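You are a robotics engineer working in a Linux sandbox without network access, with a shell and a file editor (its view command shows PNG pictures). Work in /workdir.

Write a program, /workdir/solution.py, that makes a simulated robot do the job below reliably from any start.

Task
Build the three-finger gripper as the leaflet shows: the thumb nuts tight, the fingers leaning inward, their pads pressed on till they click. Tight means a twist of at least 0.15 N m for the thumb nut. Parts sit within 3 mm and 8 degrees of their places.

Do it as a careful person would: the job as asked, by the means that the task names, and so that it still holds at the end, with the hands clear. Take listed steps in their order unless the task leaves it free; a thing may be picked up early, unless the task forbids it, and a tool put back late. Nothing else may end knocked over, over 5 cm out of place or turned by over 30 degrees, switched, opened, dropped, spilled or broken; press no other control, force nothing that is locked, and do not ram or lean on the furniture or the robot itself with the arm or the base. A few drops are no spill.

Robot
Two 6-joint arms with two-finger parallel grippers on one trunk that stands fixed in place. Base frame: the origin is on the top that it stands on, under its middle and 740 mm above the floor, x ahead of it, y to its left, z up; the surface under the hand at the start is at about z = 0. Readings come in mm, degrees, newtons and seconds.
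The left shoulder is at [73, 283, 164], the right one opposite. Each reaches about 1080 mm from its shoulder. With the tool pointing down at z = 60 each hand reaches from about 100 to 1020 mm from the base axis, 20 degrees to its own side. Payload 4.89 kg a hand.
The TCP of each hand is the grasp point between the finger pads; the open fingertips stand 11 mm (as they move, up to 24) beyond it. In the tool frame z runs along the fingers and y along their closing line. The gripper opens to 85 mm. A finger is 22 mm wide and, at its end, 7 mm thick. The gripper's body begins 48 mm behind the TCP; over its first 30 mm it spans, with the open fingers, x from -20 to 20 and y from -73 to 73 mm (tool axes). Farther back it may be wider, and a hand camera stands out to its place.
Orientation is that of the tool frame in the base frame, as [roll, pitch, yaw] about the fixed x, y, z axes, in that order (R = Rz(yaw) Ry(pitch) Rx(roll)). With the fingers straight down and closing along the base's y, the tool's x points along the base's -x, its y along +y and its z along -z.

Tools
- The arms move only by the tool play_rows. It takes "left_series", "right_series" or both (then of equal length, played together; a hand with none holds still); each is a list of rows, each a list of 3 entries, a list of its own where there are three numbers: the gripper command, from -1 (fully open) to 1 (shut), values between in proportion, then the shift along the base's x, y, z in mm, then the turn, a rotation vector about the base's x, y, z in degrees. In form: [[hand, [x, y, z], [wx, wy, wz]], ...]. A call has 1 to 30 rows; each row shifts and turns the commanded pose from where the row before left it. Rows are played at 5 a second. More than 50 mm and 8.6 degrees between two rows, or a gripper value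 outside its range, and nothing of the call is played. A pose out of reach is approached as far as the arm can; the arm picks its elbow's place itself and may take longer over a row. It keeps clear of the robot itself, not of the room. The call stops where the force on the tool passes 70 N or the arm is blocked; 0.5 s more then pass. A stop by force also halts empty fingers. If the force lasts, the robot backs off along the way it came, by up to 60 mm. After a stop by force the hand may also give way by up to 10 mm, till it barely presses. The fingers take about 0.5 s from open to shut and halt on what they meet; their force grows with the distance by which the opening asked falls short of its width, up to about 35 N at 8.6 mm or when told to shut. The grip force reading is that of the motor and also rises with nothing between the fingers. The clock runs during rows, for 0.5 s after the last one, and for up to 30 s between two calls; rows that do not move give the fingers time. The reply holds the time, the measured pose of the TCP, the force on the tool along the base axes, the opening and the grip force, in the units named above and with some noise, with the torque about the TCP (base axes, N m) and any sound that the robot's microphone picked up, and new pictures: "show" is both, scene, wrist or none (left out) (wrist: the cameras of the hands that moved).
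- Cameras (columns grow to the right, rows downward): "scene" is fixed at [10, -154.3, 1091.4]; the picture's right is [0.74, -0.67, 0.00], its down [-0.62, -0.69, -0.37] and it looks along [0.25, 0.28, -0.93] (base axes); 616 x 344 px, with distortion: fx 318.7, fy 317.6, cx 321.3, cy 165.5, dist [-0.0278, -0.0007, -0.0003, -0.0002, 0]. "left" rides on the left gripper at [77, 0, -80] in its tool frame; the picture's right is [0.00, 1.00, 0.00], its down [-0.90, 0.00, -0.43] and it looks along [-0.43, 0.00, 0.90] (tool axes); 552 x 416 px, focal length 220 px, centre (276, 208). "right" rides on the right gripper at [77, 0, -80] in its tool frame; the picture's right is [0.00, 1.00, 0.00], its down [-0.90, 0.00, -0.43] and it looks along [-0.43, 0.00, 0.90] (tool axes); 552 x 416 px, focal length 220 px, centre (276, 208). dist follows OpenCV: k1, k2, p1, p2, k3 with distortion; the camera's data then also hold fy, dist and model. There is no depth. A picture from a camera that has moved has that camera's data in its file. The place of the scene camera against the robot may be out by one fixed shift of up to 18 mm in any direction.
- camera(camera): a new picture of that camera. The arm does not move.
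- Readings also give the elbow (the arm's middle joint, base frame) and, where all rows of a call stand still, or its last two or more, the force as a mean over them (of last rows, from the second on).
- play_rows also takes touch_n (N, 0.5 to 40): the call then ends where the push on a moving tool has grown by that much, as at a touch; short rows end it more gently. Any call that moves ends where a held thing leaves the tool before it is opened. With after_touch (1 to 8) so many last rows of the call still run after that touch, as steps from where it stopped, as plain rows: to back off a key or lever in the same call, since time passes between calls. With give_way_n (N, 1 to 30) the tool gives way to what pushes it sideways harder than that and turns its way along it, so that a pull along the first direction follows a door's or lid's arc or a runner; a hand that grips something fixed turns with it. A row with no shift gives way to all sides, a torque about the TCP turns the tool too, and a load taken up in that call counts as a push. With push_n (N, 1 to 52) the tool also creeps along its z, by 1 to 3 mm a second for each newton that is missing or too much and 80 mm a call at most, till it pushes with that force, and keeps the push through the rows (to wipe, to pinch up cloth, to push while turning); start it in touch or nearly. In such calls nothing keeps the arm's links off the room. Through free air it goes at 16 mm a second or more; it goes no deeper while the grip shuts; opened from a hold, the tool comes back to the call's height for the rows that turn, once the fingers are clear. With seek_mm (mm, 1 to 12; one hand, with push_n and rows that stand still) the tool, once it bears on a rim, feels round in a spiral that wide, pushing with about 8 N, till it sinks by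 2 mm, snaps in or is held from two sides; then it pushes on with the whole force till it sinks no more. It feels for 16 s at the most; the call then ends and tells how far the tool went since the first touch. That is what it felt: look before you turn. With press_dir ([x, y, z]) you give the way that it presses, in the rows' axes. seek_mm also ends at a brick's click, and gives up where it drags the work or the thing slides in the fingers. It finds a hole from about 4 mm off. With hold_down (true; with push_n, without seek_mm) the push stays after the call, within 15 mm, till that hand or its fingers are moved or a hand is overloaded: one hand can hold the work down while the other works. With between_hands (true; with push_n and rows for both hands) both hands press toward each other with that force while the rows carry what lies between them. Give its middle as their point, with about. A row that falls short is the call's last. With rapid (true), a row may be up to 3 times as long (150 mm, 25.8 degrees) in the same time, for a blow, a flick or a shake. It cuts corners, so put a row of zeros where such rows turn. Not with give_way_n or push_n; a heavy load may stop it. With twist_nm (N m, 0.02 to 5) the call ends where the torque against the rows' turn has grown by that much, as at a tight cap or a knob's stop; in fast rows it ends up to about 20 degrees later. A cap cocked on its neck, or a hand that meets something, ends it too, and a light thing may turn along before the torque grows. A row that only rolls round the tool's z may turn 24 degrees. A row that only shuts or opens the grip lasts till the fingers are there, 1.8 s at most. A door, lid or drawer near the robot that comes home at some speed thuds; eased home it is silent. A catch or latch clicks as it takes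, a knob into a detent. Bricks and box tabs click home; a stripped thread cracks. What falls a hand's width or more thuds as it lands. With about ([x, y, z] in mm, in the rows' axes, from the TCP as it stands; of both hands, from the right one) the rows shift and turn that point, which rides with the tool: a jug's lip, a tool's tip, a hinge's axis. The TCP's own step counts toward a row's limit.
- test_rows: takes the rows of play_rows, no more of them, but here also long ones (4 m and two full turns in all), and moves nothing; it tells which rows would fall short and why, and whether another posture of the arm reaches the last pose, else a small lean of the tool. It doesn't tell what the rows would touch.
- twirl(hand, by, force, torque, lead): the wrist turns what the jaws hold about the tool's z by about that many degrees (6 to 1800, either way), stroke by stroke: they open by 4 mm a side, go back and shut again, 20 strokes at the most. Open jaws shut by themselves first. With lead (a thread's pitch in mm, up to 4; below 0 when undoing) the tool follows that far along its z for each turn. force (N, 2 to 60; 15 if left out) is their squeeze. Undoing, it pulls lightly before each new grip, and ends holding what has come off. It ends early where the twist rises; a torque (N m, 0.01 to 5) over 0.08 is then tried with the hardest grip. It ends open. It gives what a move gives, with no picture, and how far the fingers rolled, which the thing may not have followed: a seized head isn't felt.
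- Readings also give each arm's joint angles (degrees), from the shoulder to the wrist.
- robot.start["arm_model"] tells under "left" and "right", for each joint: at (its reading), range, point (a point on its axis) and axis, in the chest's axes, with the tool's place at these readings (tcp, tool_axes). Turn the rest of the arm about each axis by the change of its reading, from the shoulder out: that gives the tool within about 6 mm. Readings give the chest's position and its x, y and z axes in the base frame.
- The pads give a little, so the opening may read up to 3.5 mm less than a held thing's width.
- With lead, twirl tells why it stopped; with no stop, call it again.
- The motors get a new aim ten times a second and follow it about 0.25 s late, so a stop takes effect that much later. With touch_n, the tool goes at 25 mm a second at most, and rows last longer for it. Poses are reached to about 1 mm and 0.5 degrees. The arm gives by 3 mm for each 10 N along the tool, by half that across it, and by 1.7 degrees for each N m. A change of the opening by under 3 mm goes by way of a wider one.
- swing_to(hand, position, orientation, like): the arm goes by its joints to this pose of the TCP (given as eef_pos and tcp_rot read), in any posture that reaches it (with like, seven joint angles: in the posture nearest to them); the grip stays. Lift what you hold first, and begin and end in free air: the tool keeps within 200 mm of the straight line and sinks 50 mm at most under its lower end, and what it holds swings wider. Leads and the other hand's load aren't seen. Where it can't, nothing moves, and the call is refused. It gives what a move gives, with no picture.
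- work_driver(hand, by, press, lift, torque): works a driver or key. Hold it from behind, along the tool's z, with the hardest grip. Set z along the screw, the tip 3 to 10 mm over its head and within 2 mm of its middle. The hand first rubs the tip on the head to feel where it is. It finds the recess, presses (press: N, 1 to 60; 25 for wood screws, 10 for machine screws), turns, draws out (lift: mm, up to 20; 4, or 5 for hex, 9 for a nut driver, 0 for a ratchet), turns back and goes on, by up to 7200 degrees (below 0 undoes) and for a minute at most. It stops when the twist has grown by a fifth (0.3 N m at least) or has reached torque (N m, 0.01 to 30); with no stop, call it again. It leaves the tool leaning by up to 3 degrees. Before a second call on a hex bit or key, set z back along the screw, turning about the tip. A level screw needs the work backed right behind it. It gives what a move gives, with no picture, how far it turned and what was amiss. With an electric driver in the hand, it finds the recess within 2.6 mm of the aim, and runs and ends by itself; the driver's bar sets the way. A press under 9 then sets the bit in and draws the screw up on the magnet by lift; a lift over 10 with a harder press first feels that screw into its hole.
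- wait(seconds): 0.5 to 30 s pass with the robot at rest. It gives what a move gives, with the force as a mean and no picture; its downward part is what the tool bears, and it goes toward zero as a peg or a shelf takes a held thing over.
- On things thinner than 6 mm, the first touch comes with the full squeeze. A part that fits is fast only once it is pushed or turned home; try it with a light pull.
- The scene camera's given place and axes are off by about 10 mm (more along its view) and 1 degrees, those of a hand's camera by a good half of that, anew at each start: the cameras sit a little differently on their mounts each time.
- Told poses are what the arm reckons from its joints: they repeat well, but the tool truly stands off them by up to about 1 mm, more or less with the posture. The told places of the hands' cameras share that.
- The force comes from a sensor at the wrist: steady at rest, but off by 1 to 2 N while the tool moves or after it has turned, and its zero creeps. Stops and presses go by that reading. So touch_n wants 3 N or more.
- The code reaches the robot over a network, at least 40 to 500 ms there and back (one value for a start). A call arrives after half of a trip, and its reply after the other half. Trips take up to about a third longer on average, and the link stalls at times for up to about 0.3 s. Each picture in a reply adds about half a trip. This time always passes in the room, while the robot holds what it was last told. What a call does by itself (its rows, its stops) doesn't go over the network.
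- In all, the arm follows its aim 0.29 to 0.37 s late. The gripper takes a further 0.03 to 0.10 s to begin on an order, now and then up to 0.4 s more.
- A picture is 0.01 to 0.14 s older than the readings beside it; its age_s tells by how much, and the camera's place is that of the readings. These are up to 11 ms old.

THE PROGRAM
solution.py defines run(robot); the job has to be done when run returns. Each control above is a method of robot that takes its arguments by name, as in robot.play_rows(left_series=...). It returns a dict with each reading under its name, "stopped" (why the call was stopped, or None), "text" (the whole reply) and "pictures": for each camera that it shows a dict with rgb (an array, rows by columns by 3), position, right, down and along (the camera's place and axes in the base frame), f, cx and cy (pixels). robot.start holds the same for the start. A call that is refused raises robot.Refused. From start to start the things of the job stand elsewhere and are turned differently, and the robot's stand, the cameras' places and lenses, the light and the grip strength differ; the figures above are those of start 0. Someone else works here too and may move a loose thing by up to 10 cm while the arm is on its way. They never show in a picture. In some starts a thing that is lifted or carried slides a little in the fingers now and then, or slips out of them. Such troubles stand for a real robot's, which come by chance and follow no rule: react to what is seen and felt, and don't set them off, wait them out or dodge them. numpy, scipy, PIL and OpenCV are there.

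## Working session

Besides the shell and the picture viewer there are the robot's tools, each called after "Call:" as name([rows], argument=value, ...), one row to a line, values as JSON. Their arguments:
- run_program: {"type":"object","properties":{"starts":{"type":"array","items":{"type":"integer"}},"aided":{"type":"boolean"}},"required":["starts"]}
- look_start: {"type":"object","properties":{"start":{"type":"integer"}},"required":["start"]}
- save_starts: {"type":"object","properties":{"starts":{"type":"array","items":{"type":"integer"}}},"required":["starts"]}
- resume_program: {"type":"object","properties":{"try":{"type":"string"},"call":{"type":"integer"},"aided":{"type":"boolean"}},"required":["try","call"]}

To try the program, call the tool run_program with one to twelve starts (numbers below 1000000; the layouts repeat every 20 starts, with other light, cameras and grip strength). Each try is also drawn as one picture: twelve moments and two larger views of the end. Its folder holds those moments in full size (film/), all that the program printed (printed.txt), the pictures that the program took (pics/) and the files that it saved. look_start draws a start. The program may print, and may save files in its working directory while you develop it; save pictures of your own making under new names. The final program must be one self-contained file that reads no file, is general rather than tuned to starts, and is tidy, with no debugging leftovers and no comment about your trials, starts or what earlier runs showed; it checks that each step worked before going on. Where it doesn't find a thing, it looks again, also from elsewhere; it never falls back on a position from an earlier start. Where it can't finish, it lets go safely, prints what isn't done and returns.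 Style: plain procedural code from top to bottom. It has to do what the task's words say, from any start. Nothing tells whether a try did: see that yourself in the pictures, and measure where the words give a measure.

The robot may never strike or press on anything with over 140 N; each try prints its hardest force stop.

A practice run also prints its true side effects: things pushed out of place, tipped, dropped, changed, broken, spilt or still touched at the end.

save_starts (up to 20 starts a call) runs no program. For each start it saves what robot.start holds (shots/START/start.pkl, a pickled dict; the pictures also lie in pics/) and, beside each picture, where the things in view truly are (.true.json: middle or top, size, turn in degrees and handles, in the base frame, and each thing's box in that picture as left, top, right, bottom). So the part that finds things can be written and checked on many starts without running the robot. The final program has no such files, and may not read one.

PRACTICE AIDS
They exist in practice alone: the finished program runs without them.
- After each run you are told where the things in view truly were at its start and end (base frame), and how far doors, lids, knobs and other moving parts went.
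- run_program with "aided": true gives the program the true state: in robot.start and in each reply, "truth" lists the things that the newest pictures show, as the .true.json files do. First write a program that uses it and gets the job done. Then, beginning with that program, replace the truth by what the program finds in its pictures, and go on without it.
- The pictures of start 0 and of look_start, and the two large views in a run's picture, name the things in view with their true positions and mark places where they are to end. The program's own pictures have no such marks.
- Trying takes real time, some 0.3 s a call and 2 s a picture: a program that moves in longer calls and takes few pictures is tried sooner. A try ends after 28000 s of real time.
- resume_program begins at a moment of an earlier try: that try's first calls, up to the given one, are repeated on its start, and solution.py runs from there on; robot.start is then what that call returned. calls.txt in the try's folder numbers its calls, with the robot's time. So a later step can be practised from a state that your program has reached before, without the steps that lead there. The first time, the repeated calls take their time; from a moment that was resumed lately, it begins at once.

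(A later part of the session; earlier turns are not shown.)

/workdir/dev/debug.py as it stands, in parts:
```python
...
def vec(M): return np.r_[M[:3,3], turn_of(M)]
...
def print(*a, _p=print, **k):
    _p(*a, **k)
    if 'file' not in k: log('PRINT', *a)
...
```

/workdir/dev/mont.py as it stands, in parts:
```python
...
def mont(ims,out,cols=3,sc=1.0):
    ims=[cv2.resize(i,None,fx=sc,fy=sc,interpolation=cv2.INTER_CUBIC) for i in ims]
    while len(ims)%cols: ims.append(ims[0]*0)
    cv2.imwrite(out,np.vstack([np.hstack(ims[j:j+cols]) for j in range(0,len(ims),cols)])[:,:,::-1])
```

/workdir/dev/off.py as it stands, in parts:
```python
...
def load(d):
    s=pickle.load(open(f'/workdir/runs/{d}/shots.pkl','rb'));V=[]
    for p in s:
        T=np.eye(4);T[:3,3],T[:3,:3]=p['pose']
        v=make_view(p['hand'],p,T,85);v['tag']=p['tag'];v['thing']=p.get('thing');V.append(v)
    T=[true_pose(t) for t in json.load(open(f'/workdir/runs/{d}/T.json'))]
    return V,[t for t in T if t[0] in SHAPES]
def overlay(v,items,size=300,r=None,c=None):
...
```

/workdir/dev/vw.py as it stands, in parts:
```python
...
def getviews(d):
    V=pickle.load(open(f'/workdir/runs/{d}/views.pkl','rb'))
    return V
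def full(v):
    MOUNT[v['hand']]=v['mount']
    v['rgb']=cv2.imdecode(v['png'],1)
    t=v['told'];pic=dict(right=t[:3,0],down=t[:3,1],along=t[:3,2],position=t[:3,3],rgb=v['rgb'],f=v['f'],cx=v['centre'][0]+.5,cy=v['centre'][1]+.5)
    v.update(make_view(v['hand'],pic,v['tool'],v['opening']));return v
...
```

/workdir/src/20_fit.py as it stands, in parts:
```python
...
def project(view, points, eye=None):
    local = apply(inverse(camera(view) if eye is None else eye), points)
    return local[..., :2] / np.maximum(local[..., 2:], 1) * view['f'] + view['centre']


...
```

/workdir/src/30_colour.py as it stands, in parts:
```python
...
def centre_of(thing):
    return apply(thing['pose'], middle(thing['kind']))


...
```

```bash
cd /workdir && cat src/50_survey.py src/60_handle.py
```

```text
# ---------------------------------------------------------------- looking for the kit

OUTLOOKS = ((330, 540, 90), (420, 440, 0), (420, 130, 0), (300, 280, -30), (220, 130, 60))


def survey(height=320, swing=0):
    """Pictures of the whole table from both hands."""
    views = []
    for hand, side in SIDE.items():
        make_room(hand)
        GAP[hand] = 85
        for x, y, yaw in OUTLOOKS:
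            path = route(hand, AIM[hand], shift(x, side * y, height) @ turn(z=side * yaw + swing) @ DOWN)
            if in_reach(hand, path):
                move(hand, path)
                views.append(look(hand))
    return views


def look_around(hand, point, height, count=3):
    """Pictures of a place from sides as different as the arm can reach."""
    make_room(hand)
    cloud, poses = obstacles(hand), []
    for rise, ahead in ((0, 30), (40, -40), (110, -80), (200, -80)):
        poses = [shift(*point[:2], height + rise) @ turn(z=yaw) @ shift(ahead) @ DOWN for yaw in range(0, 360, 30)]
        poses = [pose for pose in poses if handy(hand, pose) and abs(posture(hand, pose)[2]) < 135
                 and clearance(pose, 85, cloud) > 15 and in_reach(hand, route(hand, AIM[hand], pose))]
        if len(poses) > count:
            break
    poses.sort(key=lambda pose: posture(hand, pose)[2])
    views = []
    for i in np.unique(np.linspace(0, len(poses) - 1, count).round().astype(int)) if poses else ():
        travel(hand, poses[i])
        views.append(look(hand))
    return views


def calibrate(hand):
    """Finds the housing's pose and the camera's true seat together, from pictures taken all round."""
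    views = look_around(hand, HOUSING[hand][:3, 3], 115)
    sightings = [thing for view in views for thing in detect([view], ['housing'], HOUSING[hand][:3, 3], 130)]
    if not sightings:
        return False
    moved = apart(sightings[-1]['pose'], HOUSING[hand]) > 30
    pose = sightings[-1]['pose'] if moved else max(sightings, key=belief)['pose']
    motion, share = fit([('housing', pose)], views, (5, 5, 0, 0, 0, 5), (16, 12, 12, 8, 8, 6, 4, 3, 2, 1.5),
                        mount_slack=(5, 5, 5, 0.5, 0.5, 0.5))
    if moved or share < 0.6:
        HOUSING[hand], MOUNT[hand] = pose, np.eye(4)
        return False
    HOUSING[hand] = motion @ pose
    return True


def find_kit():
    """Finds the housing, sets both cameras right on it, and then finds the loose parts."""
    LOOSE.clear()
    for swing in (0, 50, -50):
        views = survey(swing=swing)
        sightings = [thing for view in views for thing in detect([view], ['housing'])]
        if not sightings:
            continue
        pose = max(sightings, key=belief)['pose']
        for hand in reversed(SIDE):
            HOUSING.update({'left': pose, hand: pose})
            map_table(views)
            if not (calibrate(hand) or calibrate(hand)):
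                break
            pose = HOUSING[hand]
        else:
            list_parts(views)
            return
    raise Trouble('the housing was not found')


def follow_housing(hand, views):
    """The housing stands free and creeps as it is worked on. Tells whether it is still about there."""
    for reaches in ((6, 4, 2.5, 1.5), (20, 16, 12, 8, 6, 4, 2.5, 1.5)):
        motion, share = fit(assembly(hand), views, ON_TABLE, reaches)
        if share > 0.5:
            HOUSING.update({side: motion @ HOUSING[side] for side in SIDE})
            return True
    return False


def find_housing_again(hand):
    """Looks from high up for a housing that has been moved, with all that is built on it."""
    old, rough = HOUSING[hand], []
    views = look_around(hand, old[:3, 3], 230, 2)
    for blob in [blob for view in views for blob in blobs(view)]:
        if blob['area'] > 1500 and blob['paint'] in (GREY, BLUE) and distance(blob['point'], old[:3, 3]) < 180:
            x, y, _ = on_plane(blob['view'], blob['pixel'], 52)
            for pose in [shift(x, y) @ turn(z=heading(old) + yaw) for yaw in range(-60, 60, 12)]:
                large = [(kind, pose @ seat) for kind, seat in BUILT if kind in ('housing', 'plate')]
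                motion, share = fit(large, views, (15, 15, 0, 0, 0, 8), (12, 8, 6, 4, 2.5, 1.5))
                rough.append((share, motion @ pose))
    best = 0.5
    for _, pose in sorted(rough, key=lambda entry: -entry[0])[:3]:
        for turned in [pose @ turn(z=angle) for angle in STUDS]:
            motion, share = fit([(kind, turned @ seat) for kind, seat in BUILT], views, ON_TABLE)
            if share > best + 0.005:
                best, HOUSING['left'], HOUSING['right'] = share, motion @ turned, motion @ turned


def fixed_things(hand):
    return [dict(kind=kind, pose=pose, score=1.0) for kind, pose in assembly(hand)]


def list_parts(views):
    LOOSE[:] = detect(views, [kind for kind in SHAPES if kind != 'housing'], known=fixed_things('left'))
    map_table(views)


# ---------------------------------------------------------------- choosing a grip

ANY, FLAT = range(0, 360, 30), (0, 180)
# Per kind: where it can be gripped, as (x, z, width, yaws of the hand). The first serves to fit it.
HOLDS = {'liner': [(0, 25, 43.6, ANY), (0, 12, 43.6, ANY)],
         'piston': [(0, 42, 9.8, ANY), (0, 21, 16, ANY)],
         'cone': [(0, 17.5, 20, ANY)],
         'jaw': [(9.6, 21, 9.8, FLAT), (9.6, 20, 12, (90, 270))],
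         'plate': [(0, 12, 28.8, ANY)],
         'nut': [(0, 14, 20.4, ANY), (0, 8, 20.4, ANY)],
         'finger': [(0, 10, 18, FLAT), (10, 34, 14, FLAT), (14, 48.7, 6, ANY)],
         'pad': [(0, 11, 16.8, ANY), (0, 7.5, 16.8, ANY)]}
PLAY = 16       # by how much the fingers open wider than what they are to grip
STANDOFF = 70   # from how far a grasp is looked at
LOAD = {'plate': 58, 'piston': 45, 'finger': 45}    # the room that the larger parts take in the hand
SHORT = {'liner': 21.5, 'nut': 6}   # these are brought only so near their seats; then they slide or are screwed
TRIED = []      # the tool poses that have been tried for the step in hand


def grip_pose(hold, yaw, tilt=0):
    """The tool in the part's frame. A tilted hand grips with its pads' lower corners."""
    x, z, width, _ = hold
    rise = 5 * (abs(math.sin(math.radians(tilt))) + math.cos(math.radians(tilt)) - 1)
    corner = shift(-6 * np.sign(tilt), 0, 5 - tip_reach(width))
    return shift(x, 0, z + rise) @ turn(z=yaw) @ turn(y=-tilt) @ DOWN @ corner


def backed(pose, by=STANDOFF):
    return pose @ shift(z=-by)


def visit(hand, start, pose):
    return route(hand, start, backed(pose)) + [pose, backed(pose)]


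def ranked(hand, choices, cloud):
    """Of (tool pose, opening, cost, detail), those that are free: first the cheap, roomy and easy ones."""
    rated = []
    for pose, opening, cost, detail in choices:
        if handy(hand, pose) and lowest(pose, opening) > 0.5:
            room = min(clearance(pose, opening, cloud), clearance(backed(pose), 85, cloud))
            cost += 30 * sum(apart(old, pose) < 20 and np.linalg.norm(turn_of(inverse(old) @ pose)) < 25 for old in TRIED)
            if room > 0:
                rated.append((cost - min(room, 20) + abs(posture(hand, pose)[2]) / 40, len(rated), pose, detail))
    return [entry[2:] for entry in sorted(rated)]


def hands_for(thing):
    return sorted(SIDE, key=lambda hand: -SIDE[hand] * thing['pose'][1, 3])


def plan_fitting(thing, seat):
    """A hand and a grip from straight above that take the part to its seat."""
    kind, hold = thing['kind'], HOLDS[thing['kind']][0]
    grips, width = [grip_pose(hold, yaw) for yaw in hold[3]], hold[2]
    seats = [seat @ turn(z=yaw) for yaw in range(0, 360, PERIOD.get(kind, 30))]
    for hand in hands_for(thing) if lean(thing['pose']) < 5 else ():
        cloud = obstacles(hand, thing)
        for pick, grip in ranked(hand, [(thing['pose'] @ grip, width + PLAY, 0, grip) for grip in grips], cloud):
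            make_room(hand)
            way = visit(hand, AIM[hand], pick)
            places = [(backed(HOUSING[hand] @ turned @ grip, SHORT.get(kind, 0)), width + 4, 0, turned)
                      for turned in seats]
            for place, turned in ranked(hand, places, cloud) if in_reach(hand, way) else ():
                if in_reach(hand, way + visit(hand, way[-1], place)):
                    return dict(hand=hand, kind=kind, grip=grip, width=width, seat=turned, rest=rests(kind)[0])
    return None


def free_spots(cloud):
    """Bare places on the table that both hands reach with ease, the roomiest first."""
    clear = BARE.copy()
    clear[cells_of(cloud)] = False
    room = np.minimum(ndimage.distance_transform_edt(clear) * CELL, 80)
    room -= np.linalg.norm((CELLS - [330, 0, 0]) / [20, 40, 1], axis=2)
    for hand in SIDE:
        room[abs(distance(CELLS, arm_base(hand)) - 570) > 250] = -99
    for _ in range(3):
        spot = CELLS[np.unravel_index(room.argmax(), room.shape)]
        room[np.linalg.norm(CELLS - spot, axis=2) < 80] = -99
        yield spot


def find_spot(job, cloud, way=()):
    """A free place where the hand can set its part down after going that way."""
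    hand, start = job['hand'], way[-1] if way else AIM[job['hand']]
    spots = [shift(*spot) @ turn(z=yaw) @ job['rest'] for spot in free_spots(cloud) for yaw in ANY]
    places = [(spot @ job['grip'], job['width'] + PLAY, i // len(ANY) * 3, spot) for i, spot in enumerate(spots)]
    for place, spot in ranked(hand, places, cloud)[:10]:
        if in_reach(hand, [*way, *visit(hand, start, place)]):
            return spot
    return None


def shifting_grips(kind, pose, rest):
    """The grips that suit a part both as it lies and as it is to lie, as choices for ranked."""
    for rank, hold in enumerate(HOLDS[kind][::-1] if kind in ROUND else HOLDS[kind]):
        for grip in [grip_pose(hold, yaw, tilt) for yaw in hold[3] for tilt in range(-180, 180, 15)]:
            for lying in (pose, rest):
                grip = shift(*lying[2, :3] * np.clip(1 - lowest(lying @ grip, hold[2]), 0, 6)) @ grip
            slant = max(lean(lying @ grip @ DOWN) for lying in (pose, rest))
            if slant < 65 and max(abs((lying @ grip)[2, 1]) for lying in (pose, rest)) < 0.15:
                yield pose @ grip, hold[2] + PLAY, slant / 3 + 8 * rank, (grip, hold[2])


def plan_shifting(thing):
    """A hand and any grip that take the part to a better place, standing it up as far as they can."""
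    kind, pose = thing['kind'], thing['pose']
    for rest in sorted(rests(kind), key=lean):
        for hand in hands_for(thing) if lean(rest) < max(1, lean(pose) - 25) else ():
            cloud = obstacles(hand, thing)
            for pick, (grip, width) in ranked(hand, shifting_grips(kind, pose, rest), cloud):
                make_room(hand)
                job, way = dict(hand=hand, kind=kind, grip=grip, width=width, rest=rest), visit(hand, AIM[hand], pick)
                if in_reach(hand, way) and find_spot(job, cloud, way) is not None:
                    return job
    return None


# ---------------------------------------------------------------- picking up and setting down

def confirm(thing, views, least):
    """Refines a loose part's pose in close views, and makes sure that it is still there."""
    seen = judge(thing['kind'], thing['pose'], views[-1:], (8, 6, 4, 2.5, 1.5))
    log('    confirm', thing['kind'], len(views), vec(inverse(thing['pose']) @ seen['pose']), round(seen['score'], 2))
    if seen['score'] < least:
        raise Trouble(f'the {thing["kind"]} is not where it was')
    thing['pose'] = judge(thing['kind'], seen['pose'], views)['pose']


def holds(job):
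    return GAP[job['hand']] == 0 and abs(NOW[job['hand'] + '_grip_width'] - job['width']) < 2.5


def pick_up(thing, job):
    hand, grip = job['hand'], job['grip']
    GAP[hand] = 85
    TRIED.append(thing['pose'] @ grip)
    travel(hand, backed(thing['pose'] @ grip))
    LOOSE[:] = [other for other in LOOSE if other is not thing]
    views = [look(hand)]
    confirm(thing, views, 0.5)
    GAP[hand] = job['width'] + PLAY
    move(hand, [backed(thing['pose'] @ grip, 50)])
    move(hand, [thing['pose'] @ grip], touch_n=6)
    confirm(thing, views + [look(hand)], 0.35)
    if apart(tool(hand), thing['pose'] @ grip) > 1:
        move(hand, [thing['pose'] @ grip])
    set_gap(hand, 0)
    if not holds(job):
        raise Trouble(f'the fingers did not close on the {job["kind"]}')
    off = inverse(thing['pose'] @ grip) @ tool(hand)
    job['grip'] = grip @ shift(off[0, 3], 0, off[2, 3]) @ turn(z=heading(off) * (job['kind'] == 'plate'))
    move(hand, [shift(z=8) @ AIM[hand], backed(AIM[hand])], stride=25)


def held_pose(job, view):
    """Where the view shows the part in the fingers, and whether that is where they took it."""
    if not holds(job):
        raise Trouble(f'the {job["kind"]} slipped out of the fingers')
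    kind, pose = job['kind'], view['tool'] @ inverse(job['grip'])
    frame = view['tool'] @ shift(z=tip_reach(job['width']) - 5)
    fit([(kind, pose)], [view], (3, 0.5, 3, 0, 5, 2), (8, 5, 3, 2, 1.5), frame=frame)  # log(
    motion, share = fit([(kind, pose)], [view], (3, 0.5, 0, 0, 0, 2 * (kind == 'plate')), (8, 5, 3, 2, 1.5), frame=frame)
    pixels = project(view, apply(motion @ pose, creases(kind)[:, :3]))
    cv2.fillConvexPoly(view['free'], cv2.convexHull(np.round(pixels).astype(np.int32)), 0)
    return motion @ pose, share > 0.4 and apart(motion @ frame, frame) < 2


def set_down(job):
    """Puts the part that the hand holds on a free place on the table."""
    hand, kind, spot = job['hand'], job['kind'], find_spot(job, obstacles(job['hand']))
    if spot is None:
        raise Trouble(f'there is no room to set the {kind} down')
    place = spot @ job['grip']
    travel(hand, backed(place), LOAD.get(kind, 32))
    move(hand, [shift(z=20) @ place])
    play(hand, [shift(z=-10) @ place], stride=2, touch_n=3)
    set_gap(hand, job['width'] + PLAY)
    move(hand, [backed(shift(z=2) @ AIM[hand])], stride=25)
    LOOSE.append(dict(kind=kind, pose=spot, score=1.0))


def let_go(hand):
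    """Opens the fingers a little and takes them out from among the parts."""
    set_gap(hand, min(85, NOW[hand + '_grip_width'] + 7))
    if AIM[hand][2, 3] < 150:
        play(hand, [backed(AIM[hand])], stride=20)
    GAP[hand] = 85


def cramp(point):
    """By how much a housing at this place would be too near the arms' bases and the post between them."""
    needs = [(arm_base(hand), 350) for hand in SIDE] + [(np.zeros(3), 190)]
    return sum(max(0, need - distance(point, place)) for place, need in needs)


def free_slides(here):
    """The shifts that the housing, with its air connection, can make without meeting anything."""
    body = CELLS[(distance(CELLS, here) < 58) | (distance(CELLS, here) < 100) & ~BARE]
    clear = ndimage.binary_closing(BARE) | (distance(CELLS, here) < 100)
    for thing in LOOSE:
        clear[cells_of(apply(thing['pose'], skin(thing['kind'])[0]))] &= thing['score'] < 0.5
    roomy = ndimage.binary_erosion(clear, iterations=3)
    for angle in range(0, 360, 10):
        for length in range(10, 200, 10):
            slide = apply(turn(z=angle), [length, 0, 0])
            if not (roomy if length > 20 else clear)[cells_of(body + slide)].all():
                break
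            yield slide


def draw_housing_out():
    """Slides a housing that stands cramped to where the hands have room, with a finger in its bore."""
    here = HOUSING['left'][:3, 3]
    slide = min(free_slides(here), key=lambda way: cramp(here + way) + 0.2 * np.linalg.norm(way), default=0)
    if cramp(here) - cramp(here + slide) < 25:
        return False
    for hand in hands_for(dict(pose=HOUSING['left'])):
        cloud, bore = obstacles(hand), (0, 37, 0, ANY)
        choices = [(HOUSING[hand] @ grip_pose(bore, yaw) @ turn(y=tilt) @ shift(-0.2 * tilt), 0, abs(tilt), None)
                   for yaw in ANY for tilt in (0, -15, 15)]
        for start, _ in ranked(hand, choices, cloud):
            make_room(hand)
            end = shift(*slide + 8 * unit(slide)) @ start
            eased = shift(*slide) @ start
            way = visit(hand, AIM[hand], start) + [end, backed(end)]
            if clearance(shift(z=45) @ end, 0, cloud) > 0 and in_reach(hand, way):
                GAP[hand] = 0
                travel(hand, backed(start))
                if follow_housing(hand, [look(hand)]) and play(hand, [start], touch_n=6):
                    play(hand, [end, eased], stride=5, touch_n=35)
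                move(hand, [backed(AIM[hand])], stride=20)
                return True
    return False
```

```bash
cd /workdir && cat src/70_build.py; cat dev/debug.py dev/mk.py dev/ed.py
```

```text
# ---------------------------------------------------------------- putting it together

STEPS = ([('liner', shift(z=12)), ('piston', shift(z=12)), ('cone', shift(z=40))]
         + [('jaw', turn(z=a) @ shift(34.4, 0, 40)) for a in SLOTS] + [('plate', shift(z=52))]
         + [('nut', turn(z=a) @ shift(44, 0, 57)) for a in STUDS]
         + [('finger', turn(z=a) @ shift(44, 0, 58.5) @ turn(z=180)) for a in SLOTS]
         + [('pad', turn(z=a) @ shift(30, 0, 101.5)) for a in SLOTS])
# How far over its seat a part first meets the others.
ENTRY = {'liner': 40, 'piston': 40, 'cone': 25, 'jaw': 12, 'plate': 20, 'nut': 12, 'finger': 14, 'pad': 9}
BEARER = {'cone': 'piston', 'finger': 'jaw', 'pad': 'finger'}     # these have some play in their own seats
PROBES = [np.eye(4)] * 2 + [turn(z=137 * i) @ shift(0.6 + 0.1 * i) @ turn(z=(i % 3 - 1) * 0.8 - 137 * i)
                            for i in range(12)]
TIGHT = 0.2     # N m


def take_aim(job, views):
    """The tool's pose that brings the held part onto its seat, from a new view and the earlier ones."""
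    hand, kind = job['hand'], job['kind']
    views.append(look(hand))
    held, firm = held_pose(job, views[-1])
    if not firm:
        raise Trouble(f'the {kind} slid in the fingers')
    if not follow_housing(hand, views[-1:]):
        find_housing_again(hand)
        raise Trouble('the housing was not where it had been')
    seat = HOUSING[hand] @ job['seat']
    if kind in BEARER:
        parts = sorted(assembly(hand), key=lambda part: (part[0] != BEARER[kind], apart(part[1], seat)))
        motion, _ = fit(parts[:1], views, (1, 1, 0, *[kind == 'pad'] * 2, 1), others=parts[1:])
        seat = shift(*np.clip((motion @ seat - seat)[:2, 3], -2, 2)) @ seat
    return seat @ inverse(held) @ views[-1]['tool']


def clicked():
    return any(word in sound for sound in HEARD for word in ('snap', 'click'))


def lower(job, place):
    """Lowers the held part by touch, feeling for the way in if need be; tells whether it went in."""
    hand, kind = job['hand'], job['kind']
    goal = backed(place, SHORT.get(kind, 0))
    settle(hand, backed(place, ENTRY[kind] + 3))
    play(hand, [backed(goal, 0 if kind == 'liner' else -4)], stride=2.5, touch_n=4)
    log('    INSERT', kind, vec(inverse(goal) @ tool(hand)))
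    if kind == 'pad':
        for force in (12, 25):
            if not clicked() and tool(hand)[2, 3] < goal[2, 3] + 6:
                play(hand, [backed(goal, -12)], stride=2, touch_n=force)
        return clicked()
    if tool(hand)[2, 3] > goal[2, 3] + 2.5:
        play(hand, [AIM[hand]], push_n=10, seek_mm=2.5)
        AIM[hand] = tool(hand)
        log('    SEEK', kind, vec(inverse(goal) @ tool(hand)))
    return tool(hand)[2, 3] < goal[2, 3] + 2.5


def insert(job):
    hand, kind = job['hand'], job['kind']
    TRIED.append(HOUSING[hand] @ job['seat'] @ job['grip'])
    travel(hand, backed(TRIED[-1], ENTRY[kind] + 40), LOAD.get(kind, 32))
    views = []
    place = take_aim(job, views)
    HEARD.clear()
    for probe in PROBES[:None if kind == 'pad' else 6]:
        move(hand, [backed(place, ENTRY[kind] + 12)])
        place = take_aim(job, views) @ probe
        if lower(job, place):
            return
        views = []
        move(hand, [backed(AIM[hand], 5)])
    raise Trouble(f'the {kind} would not go in')


def rolled(hand, pose, roll):
    """The way from the hand's aim to an upright pose's place with the wrist at that roll."""
    by = posture(hand, AIM[hand])[2] - roll
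    start = shift(*pose[:3, 3]) @ turn(z=heading(AIM[hand] @ DOWN)) @ DOWN
    return [start @ turn(z=by * share) for share in (0.5, 1)]


def tighten(job):
    """Runs the nut down its stud stroke by stroke, until it bears the twist that counts as tight."""
    hand, width = job['hand'], job['width']
    seated, cloud = HOUSING[hand] @ job['seat'] @ grip_pose(HOLDS['nut'][0], 0), obstacles(hand)
    cloud = cloud[distance(cloud, HOUSING[hand][:3, 3]) > 60]
    ends = []
    for side in (1, -1):
        roll = posture(hand, AIM[hand])[2]
        while side * roll < 115:
            way = rolled(hand, seated, roll + 20 * side)
            if clearance(way[-1], width + 7, cloud) < 5 or not in_reach(hand, way):
                break
            roll += 20 * side
        ends.append(roll)
    first, last = ends
    turned = posture(hand, AIM[hand])[2] - last
    play(hand, rolled(hand, backed(AIM[hand], -1), last), swing=23, twist_nm=0.35)
    for _ in range(int(4500 / max(first - last, 60))):
        pose = backed(seated, max(0, SHORT['nut'] - turned / 360 - 1))
        set_gap(hand, width + 7)
        move(hand, rolled(hand, pose, first), swing=23)
        down = turned > 360 * SHORT['nut']
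        if set_gap(hand, 0 if down else width - 4) < width - 2:
            raise Trouble('the nut came off its stud')
        if down:
            play(hand, rolled(hand, pose, first - 45), swing=4, twist_nm=TIGHT)
            if 'torque' in (NOW['stopped'] or ''):
                play(hand, rolled(hand, pose, max(last, posture(hand, AIM[hand])[2] - 35)), swing=4, twist_nm=0.5)
                return
        play(hand, rolled(hand, backed(pose, -0.5), last), swing=23, twist_nm=0.35)
        turned += first - posture(hand, AIM[hand])[2] + 40 * bool(NOW['stopped'])
    raise Trouble('the nut would not come tight')


def check_seat(job):
    """Lets go of the fitted part and makes sure by eye that it sits in its place."""
    hand, kind = job['hand'], job['kind']
    let_go(hand)
    for height in (0, 170, 200):
        views = look_around(hand, HOUSING[hand][:3, 3], height, 2) if height else [look(hand)]
        if not follow_housing(hand, views):
            find_housing_again(hand)
        seat = HOUSING[hand] @ job['seat']
        motion, share = fit([(kind, seat)], views, ON_TABLE, others=assembly(hand))
        log('    SEATED', kind, round(apart(motion @ seat, seat), 2), round(share, 2))
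        if share > 0.45 - height / 1500 and apart(motion @ seat, seat) < 5:
            return
    raise Trouble(f'the {kind} is not in its seat')


def search(hand, point):
    views = look_around(hand, point, 190, 2)
    LOOSE[:] = [thing for thing in LOOSE if distance(centre_of(thing), point) > 140]
    LOOSE.extend(detect(views, list(HOLDS), point, 250, LOOSE + fixed_things(hand)))
    log('  SEARCH', *[f"{t['kind']} {vec(t['pose']).round()} {t['score']:.2f};" for t in LOOSE if distance(centre_of(t), point) < 250])


def choose(kind, seat):
    """A loose part of that kind and a plan for it; looks the table over again if none is known."""
    for height, swing, least in ((0, 0, 0.5), (250, 0, 0.42), (210, 40, 0.36), (210, -40, 0.36)):
        if height:
            list_parts(survey(height, swing))
        things = [thing for thing in LOOSE if thing['kind'] == kind and thing['score'] > least]
        things.sort(key=lambda thing: sum(apart(old, thing['pose']) < 50 for old in TRIED) / 10 - belief(thing))
        for thing in things:
            job = plan_fitting(thing, seat) or plan_shifting(thing)
            if job:
                log('  JOB', kind, job['hand'], 'seat' in job, vec(thing['pose']), posture(job['hand'], thing['pose'] @ job['grip']))
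                return thing, job
    return None, None


def install(kind, seat):
    """Fetches a part of that kind and fits it, beginning anew after each mishap."""
    TRIED.clear()
    job = None
    for _ in range(12):
        try:
            if job and holds(job):
                move(job['hand'], [backed(AIM[job['hand']], 30 * ('seat' in job))])
                set_down(job)
            elif job:
                point = tool(job['hand'])[:3, 3] * [1, 1, 0]
                let_go(job['hand'])
                search(job['hand'], point)
            thing, job = choose(kind, seat)
            if not job:
                break
            pick_up(thing, job)
            if 'seat' not in job:
                continue
            insert(job)
            if kind == 'nut':
                tighten(job)
            check_seat(job)
            BUILT.append((kind, job['seat']))
            return
        except Trouble as trouble:
            print(f'Trying again: {trouble}.')
    raise Trouble(f'no {kind} could be fitted')


def build():
    for kind, seat in STEPS[len(BUILT) - 1:]:
        install(kind, seat)


def clear_hands():
    """Lowers what a hand may still hold until it rests, lets go, and parks the hands."""
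    for hand in sorted(SIDE, key=lambda hand: AIM[hand][2, 3]):
        if NOW[hand + '_grip_width'] > GAP[hand] + 3:
            play(hand, [shift(z=-AIM[hand][2, 3]) @ AIM[hand]], stride=5, touch_n=4)
        let_go(hand)
        play(hand, route(hand, AIM[hand], PARKED[hand]))


def run(robot):
    NOW.update(robot.start, robot=robot)
    try:
        for hand in SIDE:
            AIM[hand], GAP[hand], MOUNT[hand] = tool(hand), 85, np.eye(4)
            play(hand, [shift(z=HIGH - AIM[hand][2, 3]) @ AIM[hand]])
        find_kit()
        if draw_housing_out():
            find_kit()
        build()
    except Trouble as trouble:
        print(f'Not done: {trouble}. Still to be fitted:', ', '.join(kind for kind, _ in STEPS[len(BUILT) - 1:]))
    clear_hands()


# ================================================================ development wrapper
import pickle as _pk, time as _tm, traceback as _tb, sys as _sys
np.set_printoptions(precision=2, suppress=True, linewidth=200)
_D = dict(n=0, views=[], log=None, t0=_tm.time())
def vec(M): return np.r_[M[:3,3], turn_of(M)]
def log(*a):
    if _D['log'] is None: _D['log'] = open('log.txt', 'w')
    print(*a, file=_D['log'], flush=True)
def print(*a, _p=print, **k):
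    _p(*a, **k)
    if 'file' not in k: log('PRINT', *a)
class _Robot:
    def __init__(s, r): s.r = r; s.start = r.start; s.Refused = r.Refused
    def __getattr__(s, name):
        def f(**kw):
            _D['n'] += 1
            r = getattr(s.r, name)(**kw)
            h = kw.get('hand') or kw.get('camera') or ('left' if 'left_series' in kw else 'right')
            o = {k: v for k, v in kw.items() if 'series' not in k and k != 'hand'}
            if name == 'test_rows':
                if 'every row' not in r['text']: log(f"  #{_D['n']} test {h}", r['text'][:170].replace('\n', ' '))
            elif 'show' in kw: log(f"  #{_D['n']} pic {len(_D['views'])} {h}")
            else:
                extra = [l for l in r['text'].split('\n') if not l.startswith(('left_', 'right_', 'time', 'chest', 'left joints', 'right joints')) and l.strip()]
                log(f"  #{_D['n']} t={r['time']} {name[:4]} {h} {len(kw.get(h + '_series', []))} {o or ''} p{r[h + '_eef_pos']} r{r[h + '_tcp_rot']} F{r[h + '_force']} T{r[h + '_wrist_torque']} w{r[h + '_grip_width']} f{r[h + '_grip_force']}", *[e.replace('the force on the tool changed by as much as was asked', 'TOUCH').split('; the commanded')[0] for e in extra])
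            return r
        return f
_look = look
def look(hand):
    v = _look(hand); v['id'] = len(_D['views'])
    _D['views'].append(dict({k: v[k] for k in ('hand', 'told', 'tool', 'opening', 'f', 'centre', 'id')}, png=cv2.imencode('.png', v['rgb'])[1], mount=MOUNT[hand], n=_D['n'], fits=[]))
    return v
_fit = fit
def fit(group, views, slack, *a, **k):
    m, s = _fit(group, views, slack, *a, **k)
    who = _sys._getframe(1).f_code.co_name
    if who != 'judge':
        fr = k.get('frame'); fr = shift(*group[0][1][:3, 3]) if fr is None else fr
        log('    fit', who, group[0][0], len(group), [v['id'] for v in views], vec(inverse(fr) @ m @ fr), round(s, 2))
        for v in views: _D['views'][v['id']]['fits'].append([(kk, m @ p) for kk, p in group])
    return m, s
_STATE = ('LOOSE', 'BUILT', 'HOUSING', 'SEEN', 'BARE', 'MOUNT', 'AIM', 'GAP')
def checkpoint(tag):
    log('==== ', tag, 'call', _D['n'], 'wall', round(_tm.time() - _D['t0']))
    st = {k: globals()[k] for k in _STATE}; st['NOW'] = {k: v for k, v in NOW.items() if k not in ('robot', 'pictures', 'truth')}; st['n'] = _D['n']
    _D.setdefault('states', {})[tag] = _pk.loads(_pk.dumps(st))
if 'install' in globals():
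    _install = install
    def install(kind, *a):
        checkpoint(f'{len(BUILT)}{kind}')
        if len(BUILT) == 1:
            for h in SIDE: log(h, vec(MOUNT[h]), vec(HOUSING[h]))
            for t in LOOSE: log('   ', t['kind'], vec(t['pose']), round(t['score'], 2))
        return _install(kind, *a)
_run = run
RESUME = None
def restore(robot):
    import base64, zlib
    st = _pk.loads(zlib.decompress(base64.b64decode(RESUME)))
    for k in _STATE:
        if isinstance(st[k], dict): globals()[k].update(st[k])
        else: globals()[k][:] = st[k]
    NOW.update(st['NOW'], robot=robot); _D['n'] = st['n']
def resumed(robot):
    restore(robot); build(); clear_hands()
def run(robot):
    try:
        (resumed if RESUME else _run)(_Robot(robot))
    except Exception:
        log(_tb.format_exc()); print(_tb.format_exc()[-150:])
    finally:
        checkpoint('end')
        _pk.dump(_D['views'], open('views.pkl', 'wb')); _pk.dump(_D['states'], open('states.pkl', 'wb'))
import sys,glob,pickle,zlib,base64
s='\n\n\n'.join(open(f).read().strip('\n') for f in sorted(glob.glob('/workdir/src/*.py')))+'\n'
a=sys.argv[1:]
if a!=['final']:
    s+=open('/workdir/dev/debug.py').read()
    ex=[x for x in a if x.endswith('.py')];a=[x for x in a if x not in ex]
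    if a:
        st=pickle.load(open(f'/workdir/runs/{a[0]}/states.pkl','rb'))[a[1]]
        s+=f"RESUME = {base64.b64encode(zlib.compress(pickle.dumps(st)))!r}\n";print('resume at call',st['n'])
    for x in ex: s+=open('/workdir/dev/'+x).read()
open('/workdir/solution.py','w').write(s);compile(s,'s','exec')
def sub(f,*pairs):
    import glob
    p=glob.glob(f'/workdir/src/{f}*')[0] if f[0].isdigit() else '/workdir/dev/'+f
    s=open(p).read()
    for a,b in zip(pairs[::2],pairs[1::2]):
        assert s.count(a)==1,(f,s.count(a),a)
        s=s.replace(a,b)
    open(p,'w').write(s)
```

```bash
cd /workdir && cat dev/vw.py dev/cv.py dev/off.py dev/t7.py dev/mp.py dev/st.py dev/lg.sh dev/ls.sh dev/x3.py; ls runs | tr '\n' ' '; ls runs/019_start0; python3 dev/st.py 019_start0 019_start4 019_start18
```

```text
from off import *
def getviews(d):
    V=pickle.load(open(f'/workdir/runs/{d}/views.pkl','rb'))
    return V
def full(v):
    MOUNT[v['hand']]=v['mount']
    v['rgb']=cv2.imdecode(v['png'],1)
    t=v['told'];pic=dict(right=t[:3,0],down=t[:3,1],along=t[:3,2],position=t[:3,3],rgb=v['rgb'],f=v['f'],cx=v['centre'][0]+.5,cy=v['centre'][1]+.5)
    v.update(make_view(v['hand'],pic,v['tool'],v['opening']));return v
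if __name__=='__main__':
    # args: run:id[:fitindex|raw|full] ...
    ims=[];C={}
    size=int(sys.argv[1]);cols=int(sys.argv[2])
    for a in sys.argv[3:]:
        p=a.split(':')
        if p[0]: d=p[0]
        V=C.get(d) or C.setdefault(d,getviews(d));v=full(V[int(p[1])])
        mode=p[2] if len(p)>2 else '-1'
        if mode=='full' or not v['fits']: im=overlay(v,[],size,276,np.array([276,208]))
        elif mode=='tip': im=overlay(v,[],size,90,project(v,apply(v['tool'],[0,0,30])))
        else: im=overlay(v,v['fits'][int(mode)],size)
        cv2.putText(im,a,(3,14),0,0.45,(255,255,0));ims.append(im)
    mont(ims,'/workdir/tmp/a.png',cols)
from vw import *
PAL=np.array([[0,120,0],[200,200,200],[0,0,0],[200,180,0],[255,100,0],[0,0,255],[255,0,255]],np.uint8)
ims=[];C={}
for a in sys.argv[1:]:
    p=a.split(':')
    if p[0]: d=p[0]
    V=C.get(d) or C.setdefault(d,getviews(d));v=full(V[int(p[1])])
    ims+= [cv2.resize(v['rgb'],(400,300)),cv2.resize(PAL[v['colours']],(400,300),interpolation=0)]
mont(ims,'/workdir/tmp/a.png',4)
# offline helpers
import glob,json,pickle,sys,time
sys.path.insert(0,'/workdir/dev')
from mont import mont
for _f in sorted(glob.glob('/workdir/src/*.py')): exec(compile(open(_f).read(),_f,'exec'))
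np.set_printoptions(precision=2,suppress=True,linewidth=200)
def true_pose(t):
    n=t['name'].split()[-1]; P=shift(t['centre'][0],t['centre'][1],t['foot_top_z'][0])@turn(z=t['yaw'])
    return n,P@{'housing':shift(-16.3,1.8)@turn(z=-30),'plate':shift(0,-9.7)@turn(z=-30),'jaw':turn(z=-90),'finger':turn(z=90)@shift(-5.5)}.get(n,np.eye(4))
def load(d):
    s=pickle.load(open(f'/workdir/runs/{d}/shots.pkl','rb'));V=[]
    for p in s:
        T=np.eye(4);T[:3,3],T[:3,:3]=p['pose']
        v=make_view(p['hand'],p,T,85);v['tag']=p['tag'];v['thing']=p.get('thing');V.append(v)
    T=[true_pose(t) for t in json.load(open(f'/workdir/runs/{d}/T.json'))]
    return V,[t for t in T if t[0] in SHAPES]
def overlay(v,items,size=300,r=None,c=None):
    us=[project(v,apply(P,outline(k,apply(inverse(P),camera(v)[:3,3]))[:,:3])) for k,P in items]
    u=np.vstack(us) if us else np.zeros((0,2))
    if c is None: c=(u.min(0)+u.max(0))/2
    r=r or (u.max(0)-u.min(0)).max()/2+10;sc=size/2/r
    M=np.array([[sc,0,size/2-sc*c[0]],[0,sc,size/2-sc*c[1]]])
    im=(255*(v['rgb']/255.)**.7).astype(np.uint8); m=in_sight(v); im[(m==0)&(cv2.dilate(m,np.ones((3,3)))>0)]=(255,255,0)
    im=cv2.warpAffine(im,M,(size,size),flags=cv2.INTER_CUBIC)
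    for a in u: cv2.circle(im,tuple(np.round(M@[*a,1]).astype(int).tolist()),1 if size>250 else 0,(255,0,0),-1)
    return im
def vec(M): return np.r_[M[:3,3],turn_of(M)]
STARTS=[0,3,5,7,9,11,12,18]
from off import *
for d in sys.argv[1:]:
    st=pickle.load(open(f'/workdir/runs/{d}/states.pkl','rb'))['1liner']
    for k in ('LOOSE','BUILT','SEEN','BARE'): globals()[k][:]=st[k]
    for k in ('HOUSING','NOW','AIM','GAP','MOUNT'): globals()[k].update(st[k])
    here=HOUSING['left'][:3,3]
    slide=min(free_slides(here), key=lambda way: cramp(here + way) + 0.2 * np.linalg.norm(way), default=0)
    print(d,here,slide,cramp(here),cramp(here+slide))
    for hand in SIDE:
        cloud, bore = obstacles(hand), (0, 37, 0, ANY)
        choices = [(HOUSING[hand] @ grip_pose(bore, yaw) @ turn(y=tilt) @ shift(-0.2 * tilt), 0, abs(tilt), (yaw,tilt)) for yaw in ANY for tilt in (0, -15, 15)]
        print(hand,[(d,round(clearance(p,0,cloud),1)) for p,d in ranked(hand,choices,cloud)])
from off import *
ims=[]
for a in sys.argv[1:]:
    d,tag=(a.split(':')+['1liner'])[:2]
    st=pickle.load(open(f'/workdir/runs/{d}/states.pkl','rb'))[tag]
    im=np.zeros(BARE.shape+(3,),np.uint8);im[st['SEEN']]=(120,0,0);im[st['BARE']]=(0,120,0)
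    for k,P in [(t['kind'],t['pose']) for t in st['LOOSE']]+[('housing',st['HOUSING']['left'])]:
        c=np.round((apply(P,skin(k)[0])[:,:2]-CELLS[0,0,:2])/CELL).astype(int);c=np.clip(c,0,np.subtract(BARE.shape,1));im[c[:,0],c[:,1]]=255
    im[30::20,::20]=(255,255,0)
    im=cv2.resize(im[::-1,::-1],None,fx=1.5,fy=1.5,interpolation=0);cv2.putText(im,a,(3,14),0,0.45,(255,255,0));ims.append(im)
mont(ims,'/workdir/tmp/a.png',3)
import sys,re,glob
def nums(l): return [float(x) for x in re.findall(r'\[([^\]]*)\]',l)[-1].split()]
for d in sys.argv[1:]:
    L=open(f'/workdir/runs/{d}/log.txt').read().split('\n');o='\n'+d;n=0
    for i,l in enumerate(L):
        if 'JOB' in l: o+=' | '+l.split()[1][:3]+l.split()[2][0].upper()+('' if 'True' in l else '~');n=0
        elif 'held_pose' in l:
            n+=1;v=nums(l)
            if n==1 and (abs(v[0])>1.5 or abs(v[2])>2 or abs(v[4])>4): o+=f" ({v[0]:.1f},{v[2]:.1f},{v[4]:.0f})"
            if n==2: o+=f" {v[0]:.1f}"
        elif 'INSERT' in l: o+=f" i{nums(l)[2]:.0f}"
        elif 'SEEK' in l: v=nums(l);o+=f" s{v[2]:.0f}"+(f"@{v[0]:.0f},{v[1]:.0f}" if v[2]>-2.5 else '')
        elif 'left the tool' in l and 'PRINT' not in l: o+=" DROP"+str([round(float(x)) for x in re.search(r'p\[([^\]]*)',l).group(1).split(',')])
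        elif 'PRINT' in l and 'left the' not in l: o+=' !'+l.split()[-1][:-1]
    print(o.replace('i-0','i0').replace('s-0','s0'))
#!/bin/bash
# lg.sh run pattern
grep -E "$2" /workdir/runs/$1/log.txt | sed -e 's/ r\[[^]]*\]//; s/  */ /g; s/stopped in row/row/; s/(left hand)//; s/(right hand)//' | cut -c1-${3:-260}
#!/bin/bash
# ls.sh run from to pattern width : compact log section
sed -n "/$2/,/$3/p" /workdir/runs/$1/log.txt | grep -E "${4:-.}" | sed -E 's/ r\[[^]]*\]//; s/ T\[[^]]*\]//; s/ t=[0-9.]*//; s/ +/ /g; s/stopped in row/row/; s/\((left|right) hand\)//; s/play //; s/, /,/g; s/-0\. /0. /g' | cut -c1-${5:-150}
def resumed(robot):
    restore(robot)
    done={}
    for t in sorted(LOOSE,key=lambda t:(t['pose'][1,3]<0)):
        k=t['kind']
        if t['score']<0.55 or done.get(k,0)>=(2 if k in('finger','jaw') else 1): continue
        hand=hands_for(t)[0]; cloud=obstacles(hand); n=0
        make_room(hand)
        for yaw in range(0,360,45 if k in('finger','jaw') else 90):
            for tilt,back in ((40,60),(30,60),(15,60)):
                p=backed(t['pose']@shift(0,0,28)@turn(z=yaw)@turn(y=-tilt)@DOWN@shift(-15),back)
                if handy(hand,p) and lowest(p,85)>8 and clearance(p,85,cloud)>8 and clearance(shift(z=40)@p,85,cloud)>8 and in_reach(hand,route(hand,AIM[hand],p)):
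                    move(hand,route(hand,AIM[hand],p)); v=look(hand); _D['views'][-1]['fits'].append([(k,t['pose'])]); n+=1
                    break
        done[k]=done.get(k,0)+(n>2)
002_start1 003_start0 004_start1 005_start1 006_start1 007_start1 008_start1 009_start0 009_start11 009_start12 009_start18 009_start3 009_start5 009_start7 009_start9 010_start0 010_start1 010_start2 011_start0 011_start12 011_start3 011_start7 012_start3 012_start7 013_start7 014_start7 015_start7 016_start7 017_start0 017_start1 017_start16 017_start18 017_start2 017_start4 018_start16 019_start0 019_start1 019_start10 019_start11 019_start13 019_start18 019_start2 019_start4 019_start5 019_start6 019_start8 019_start9 calls.txt
film
film.png
log.txt
pics
printed.txt
solution.py
states.pkl
views.pkl

019_start0 | linL 0.4 i-6 s1@0,1 | pisL -0.7 i0 | conL~ | conL 0.1 i0 | jawL (-0.9,2.9,2) 1.2 i-2 | jawL~ | jawL (-1.8,2.8,0) -0.6 i-11 s0@2,-0 | jawL (-1.8,4.0,4) -0.1 i0 | plaR DROP[289, -58, 178] | plaR (-1.6,0.4,-0) -1.4 i-12 s0@0,1 | nutR 0.6 i0 | nutR 0.1 i0 | nutR -0.0 i0 | finL -0.8 i0 | finL~ DROP[251, 155, 140] | finR -0.6 i-13 s0@-2,1 | finL~ !was | finL~ !was | finR~ !was | finR~ !was | finR~ !was | finL~ !was | finL~ !was | finL~ !was | finR~ !was !reach) | finL~ !was | finL~ !was !pa

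019_start4 | linL DROP[329, -75, 134] | linR~ !reach) | linL 0.1 i0 | pisL DROP[442, 308, 132] | pisL (2.0,-2.4,-5) -0.5 i0 | conL DROP[405, 135, 108] | conL -0.5 i0 | jawL 0.2 i-2 | jawL (0.9,0.6,-5) 0.3 i-13 s-1@1,0 | jawL~ | jawL -0.9 i0 | plaR -0.4 i0 | nutL 0.3 i0 | nutR~ | nutL 0.0 i0 | nutR (-1.9,1.6,1) -0.6 i-8 s-8 !fingers | nutL (0.8,2.1,2) 2.2 !fingers | nutL 0.0 i0 | finL~ | finL (2.0,2.2,5) 0.8 i-3 s-2 | finL 0.3 i-13 s0@-0,-0 | finL -0.6 i-12 s0@-0,-0 | padR (-1.9,0.5,-4) -1.6 i-6 | padR~ | padL -0.8 !reach) !reach) | padL -0.6 !reach) !reach) | padL -0.8 !reach) !reach) | padL (-1.9,0.0,-4) -2.2 !fingers DROP[329, 45, 102] | padR~ !reach) | padR (-2.8,2.7,-3) -0.5 i0 | padL (-2.0,1.7,-1) -0.9 !reach) !reach) | padL (-2.6,1.9,4) -0.8 !reach) !reach) | padL -0.3 !reach) !reach) | padL (-3.1,2.0,2) -1.3 !reach) !reach) | padL (-1.6,0.9,-2) -0.8 !reach) !reach) | padL !fingers !pa

019_start18 | linL 0.7 i-18 s-10 !fingers | linR DROP[319, -14, 111] | linR 0.3 i-6 s2@0,-2 | pisR DROP[426, -13, 132] | pisR 0.3 i0 | conL 0.4 i0 | jawL 0.3 i0 | jawL -0.0 i0 | jawL~ | jawL -0.9 i0 | plaR -1.1 i0 | nutR -0.7 i0 | nutR -1.2 i0 | nutR~ | nutL 0.3 i0 | finL -0.8 i-12 s0@1,-1 | finL DROP[450, 141, 99] | finL 0.1 i0 | finR~ !was | finR !was | finR~ !was | finR~ !was | finR~ !was | finR~ !was | finR~ !was | finR~ !was | finR~ !was | finR~ !was | finR~ !was | finR~ !was !pa
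```

View /workdir/start0/pics/000_scene.png

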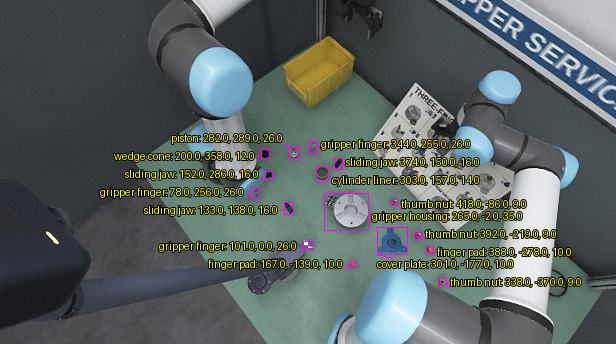

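```bash
cd /workdir && sed -i 's/PAL=np.array(\[\[0,120,0\],\[200,200,200\],/PAL=np.array([[0,120,0],[230,230,230],[130,130,130],/' dev/cv.py && grep -n -A28 'left the tool' runs/019_start0/log.txt | grep -E 'pic|SEARCH|JOB|left the' | sed -n '5,20p' | cut -c1-200; grep -n -A40 'left the tool' runs/019_start18/log.txt | grep -E 'pic|SEARCH|JOB' | tail -12 | cut -c1-200; cat runs/019_start0/printed.txt | tail -5
```

```text
338-  SEARCH nut [ 391. -220.    0.    0.    0.    0.] 0.80; pad [ 167. -140.   -0.    0.    0.    0.] 0.80; pad [ 388. -278.   -0.    0.    0.    0.] 0.72; finger [104.  -5.   0.   0.   0. 123.] 0.64
339-  JOB plate right True [ 308.02 -140.27   -0.      0.      0.     78.68] [373.92  48.45  51.06   0.     0.  ]
341-  #316 pic 64 right
345-  #319 pic 65 right
350-  #324 pic 66 right
355-  #326 pic 67 right
636:  #595 t=1159.0 play left 17  p[250.8, 155.4, 140.2] r[-179.8, -39.9, -158.7] F[-3.2, 2.0, 4.0] T[-0.09, -0.74, 0.29] w0.0 f27.8 heard: thud stopped in row 11 (left hand): the held thing left the 
637:PRINT Trying again: the left hand did not get to its aim (stopped in row 11 (left hand): the held thing left the tool; the commanded pose is now the measured one).
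641-  #609 pic 91 left
644-  #613 pic 92 left
645-  SEARCH finger [104.  -5.   0.   0.   0. 123.] 0.64; finger [199. 233.  10. -90. -33.  30.] 0.71;
647-  JOB finger right True [104.28  -5.36   0.     0.     0.   123.21] [417.09  83.91  57.9    0.     0.  ]
649-  #619 pic 93 right
653-  #622 pic 94 right
658-  #627 pic 95 right
664-  #629 pic 96 right
231-  #268 pic 53 right
236-  #270 pic 54 right
245-  #275 pic 55 right
251-  JOB cone left True [210.44 150.12  -0.     0.     0.     0.  ] [309.03 -60.85 -54.64   0.     0.  ]
716-  #696 pic 107 left
719-  #700 pic 108 left
720-  SEARCH pad [377. -90.  -0.   0.   0.   0.] 0.78; finger [426. 250.   0.   0.   0. 121.] 0.86; finger [ 439.   41.   10.  -17. -123.  115.] 0.84;
721-  JOB finger left True [426.   249.97   0.     0.     0.   121.05] [403.66 -24.91 -53.28   0.     0.  ]
723-  #705 pic 109 left
727-  #708 pic 110 left
732-  #713 pic 111 left
738-  #715 pic 112 left
Trying again: the finger is not where it was.
Trying again: the right hand did not get to its aim (out of reach).
Trying again: the finger is not where it was.
Trying again: the finger is not where it was.
Not done: no finger could be fitted. Still to be fitted: finger, pad, pad, pad
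```

```bash
cd /workdir && cat > dev/t8.py <<'E'
from vw import *
ims=[]
for d,ids,tag in (('019_start0',(91,92),'12finger'),('019_start18',(107,108),'13finger')):
    V=getviews(d);st=pickle.load(open(f'/workdir/runs/{d}/states.pkl','rb'));print(list(st))
    st=st['13finger']
    L=[t for t in st['LOOSE'] if t['kind']=='finger' and t['score']>.6]
    for t in L: print(vec(t['pose']),t['score'],t['pose'][2,:3],centre_of(t))
    for i in ids:
        v=full(V[i]);ims+=[overlay(v,[(t['kind'],t['pose']) for t in L],300)]
        u=project(v,centre_of(L[0]));ims+=[overlay(v,[],300,40,u)]
mont(ims,'/workdir/tmp/a.png',4)
E
cd dev && python3 t8.py
```

```text
['1liner', '2piston', '3cone', '4jaw', '5jaw', '6jaw', '7plate', '8nut', '9nut', '10nut', '11finger', '12finger', '13finger', 'end']
[198.81 232.52  10.16 -89.81 -32.58  30.38] 0.7103174402961009 [ 0.   -1.   -0.07] [188.8  249.85   8.79]
['1liner', '2piston', '3cone', '4jaw', '5jaw', '6jaw', '7plate', '8nut', '9nut', '10nut', '11finger', '12finger', '13finger', 'end']
[ 439.34   41.27   10.16  -16.99 -123.2   114.89] 0.8428981792619407 [ 0.   -1.   -0.07] [430.7   23.22   8.79]
```

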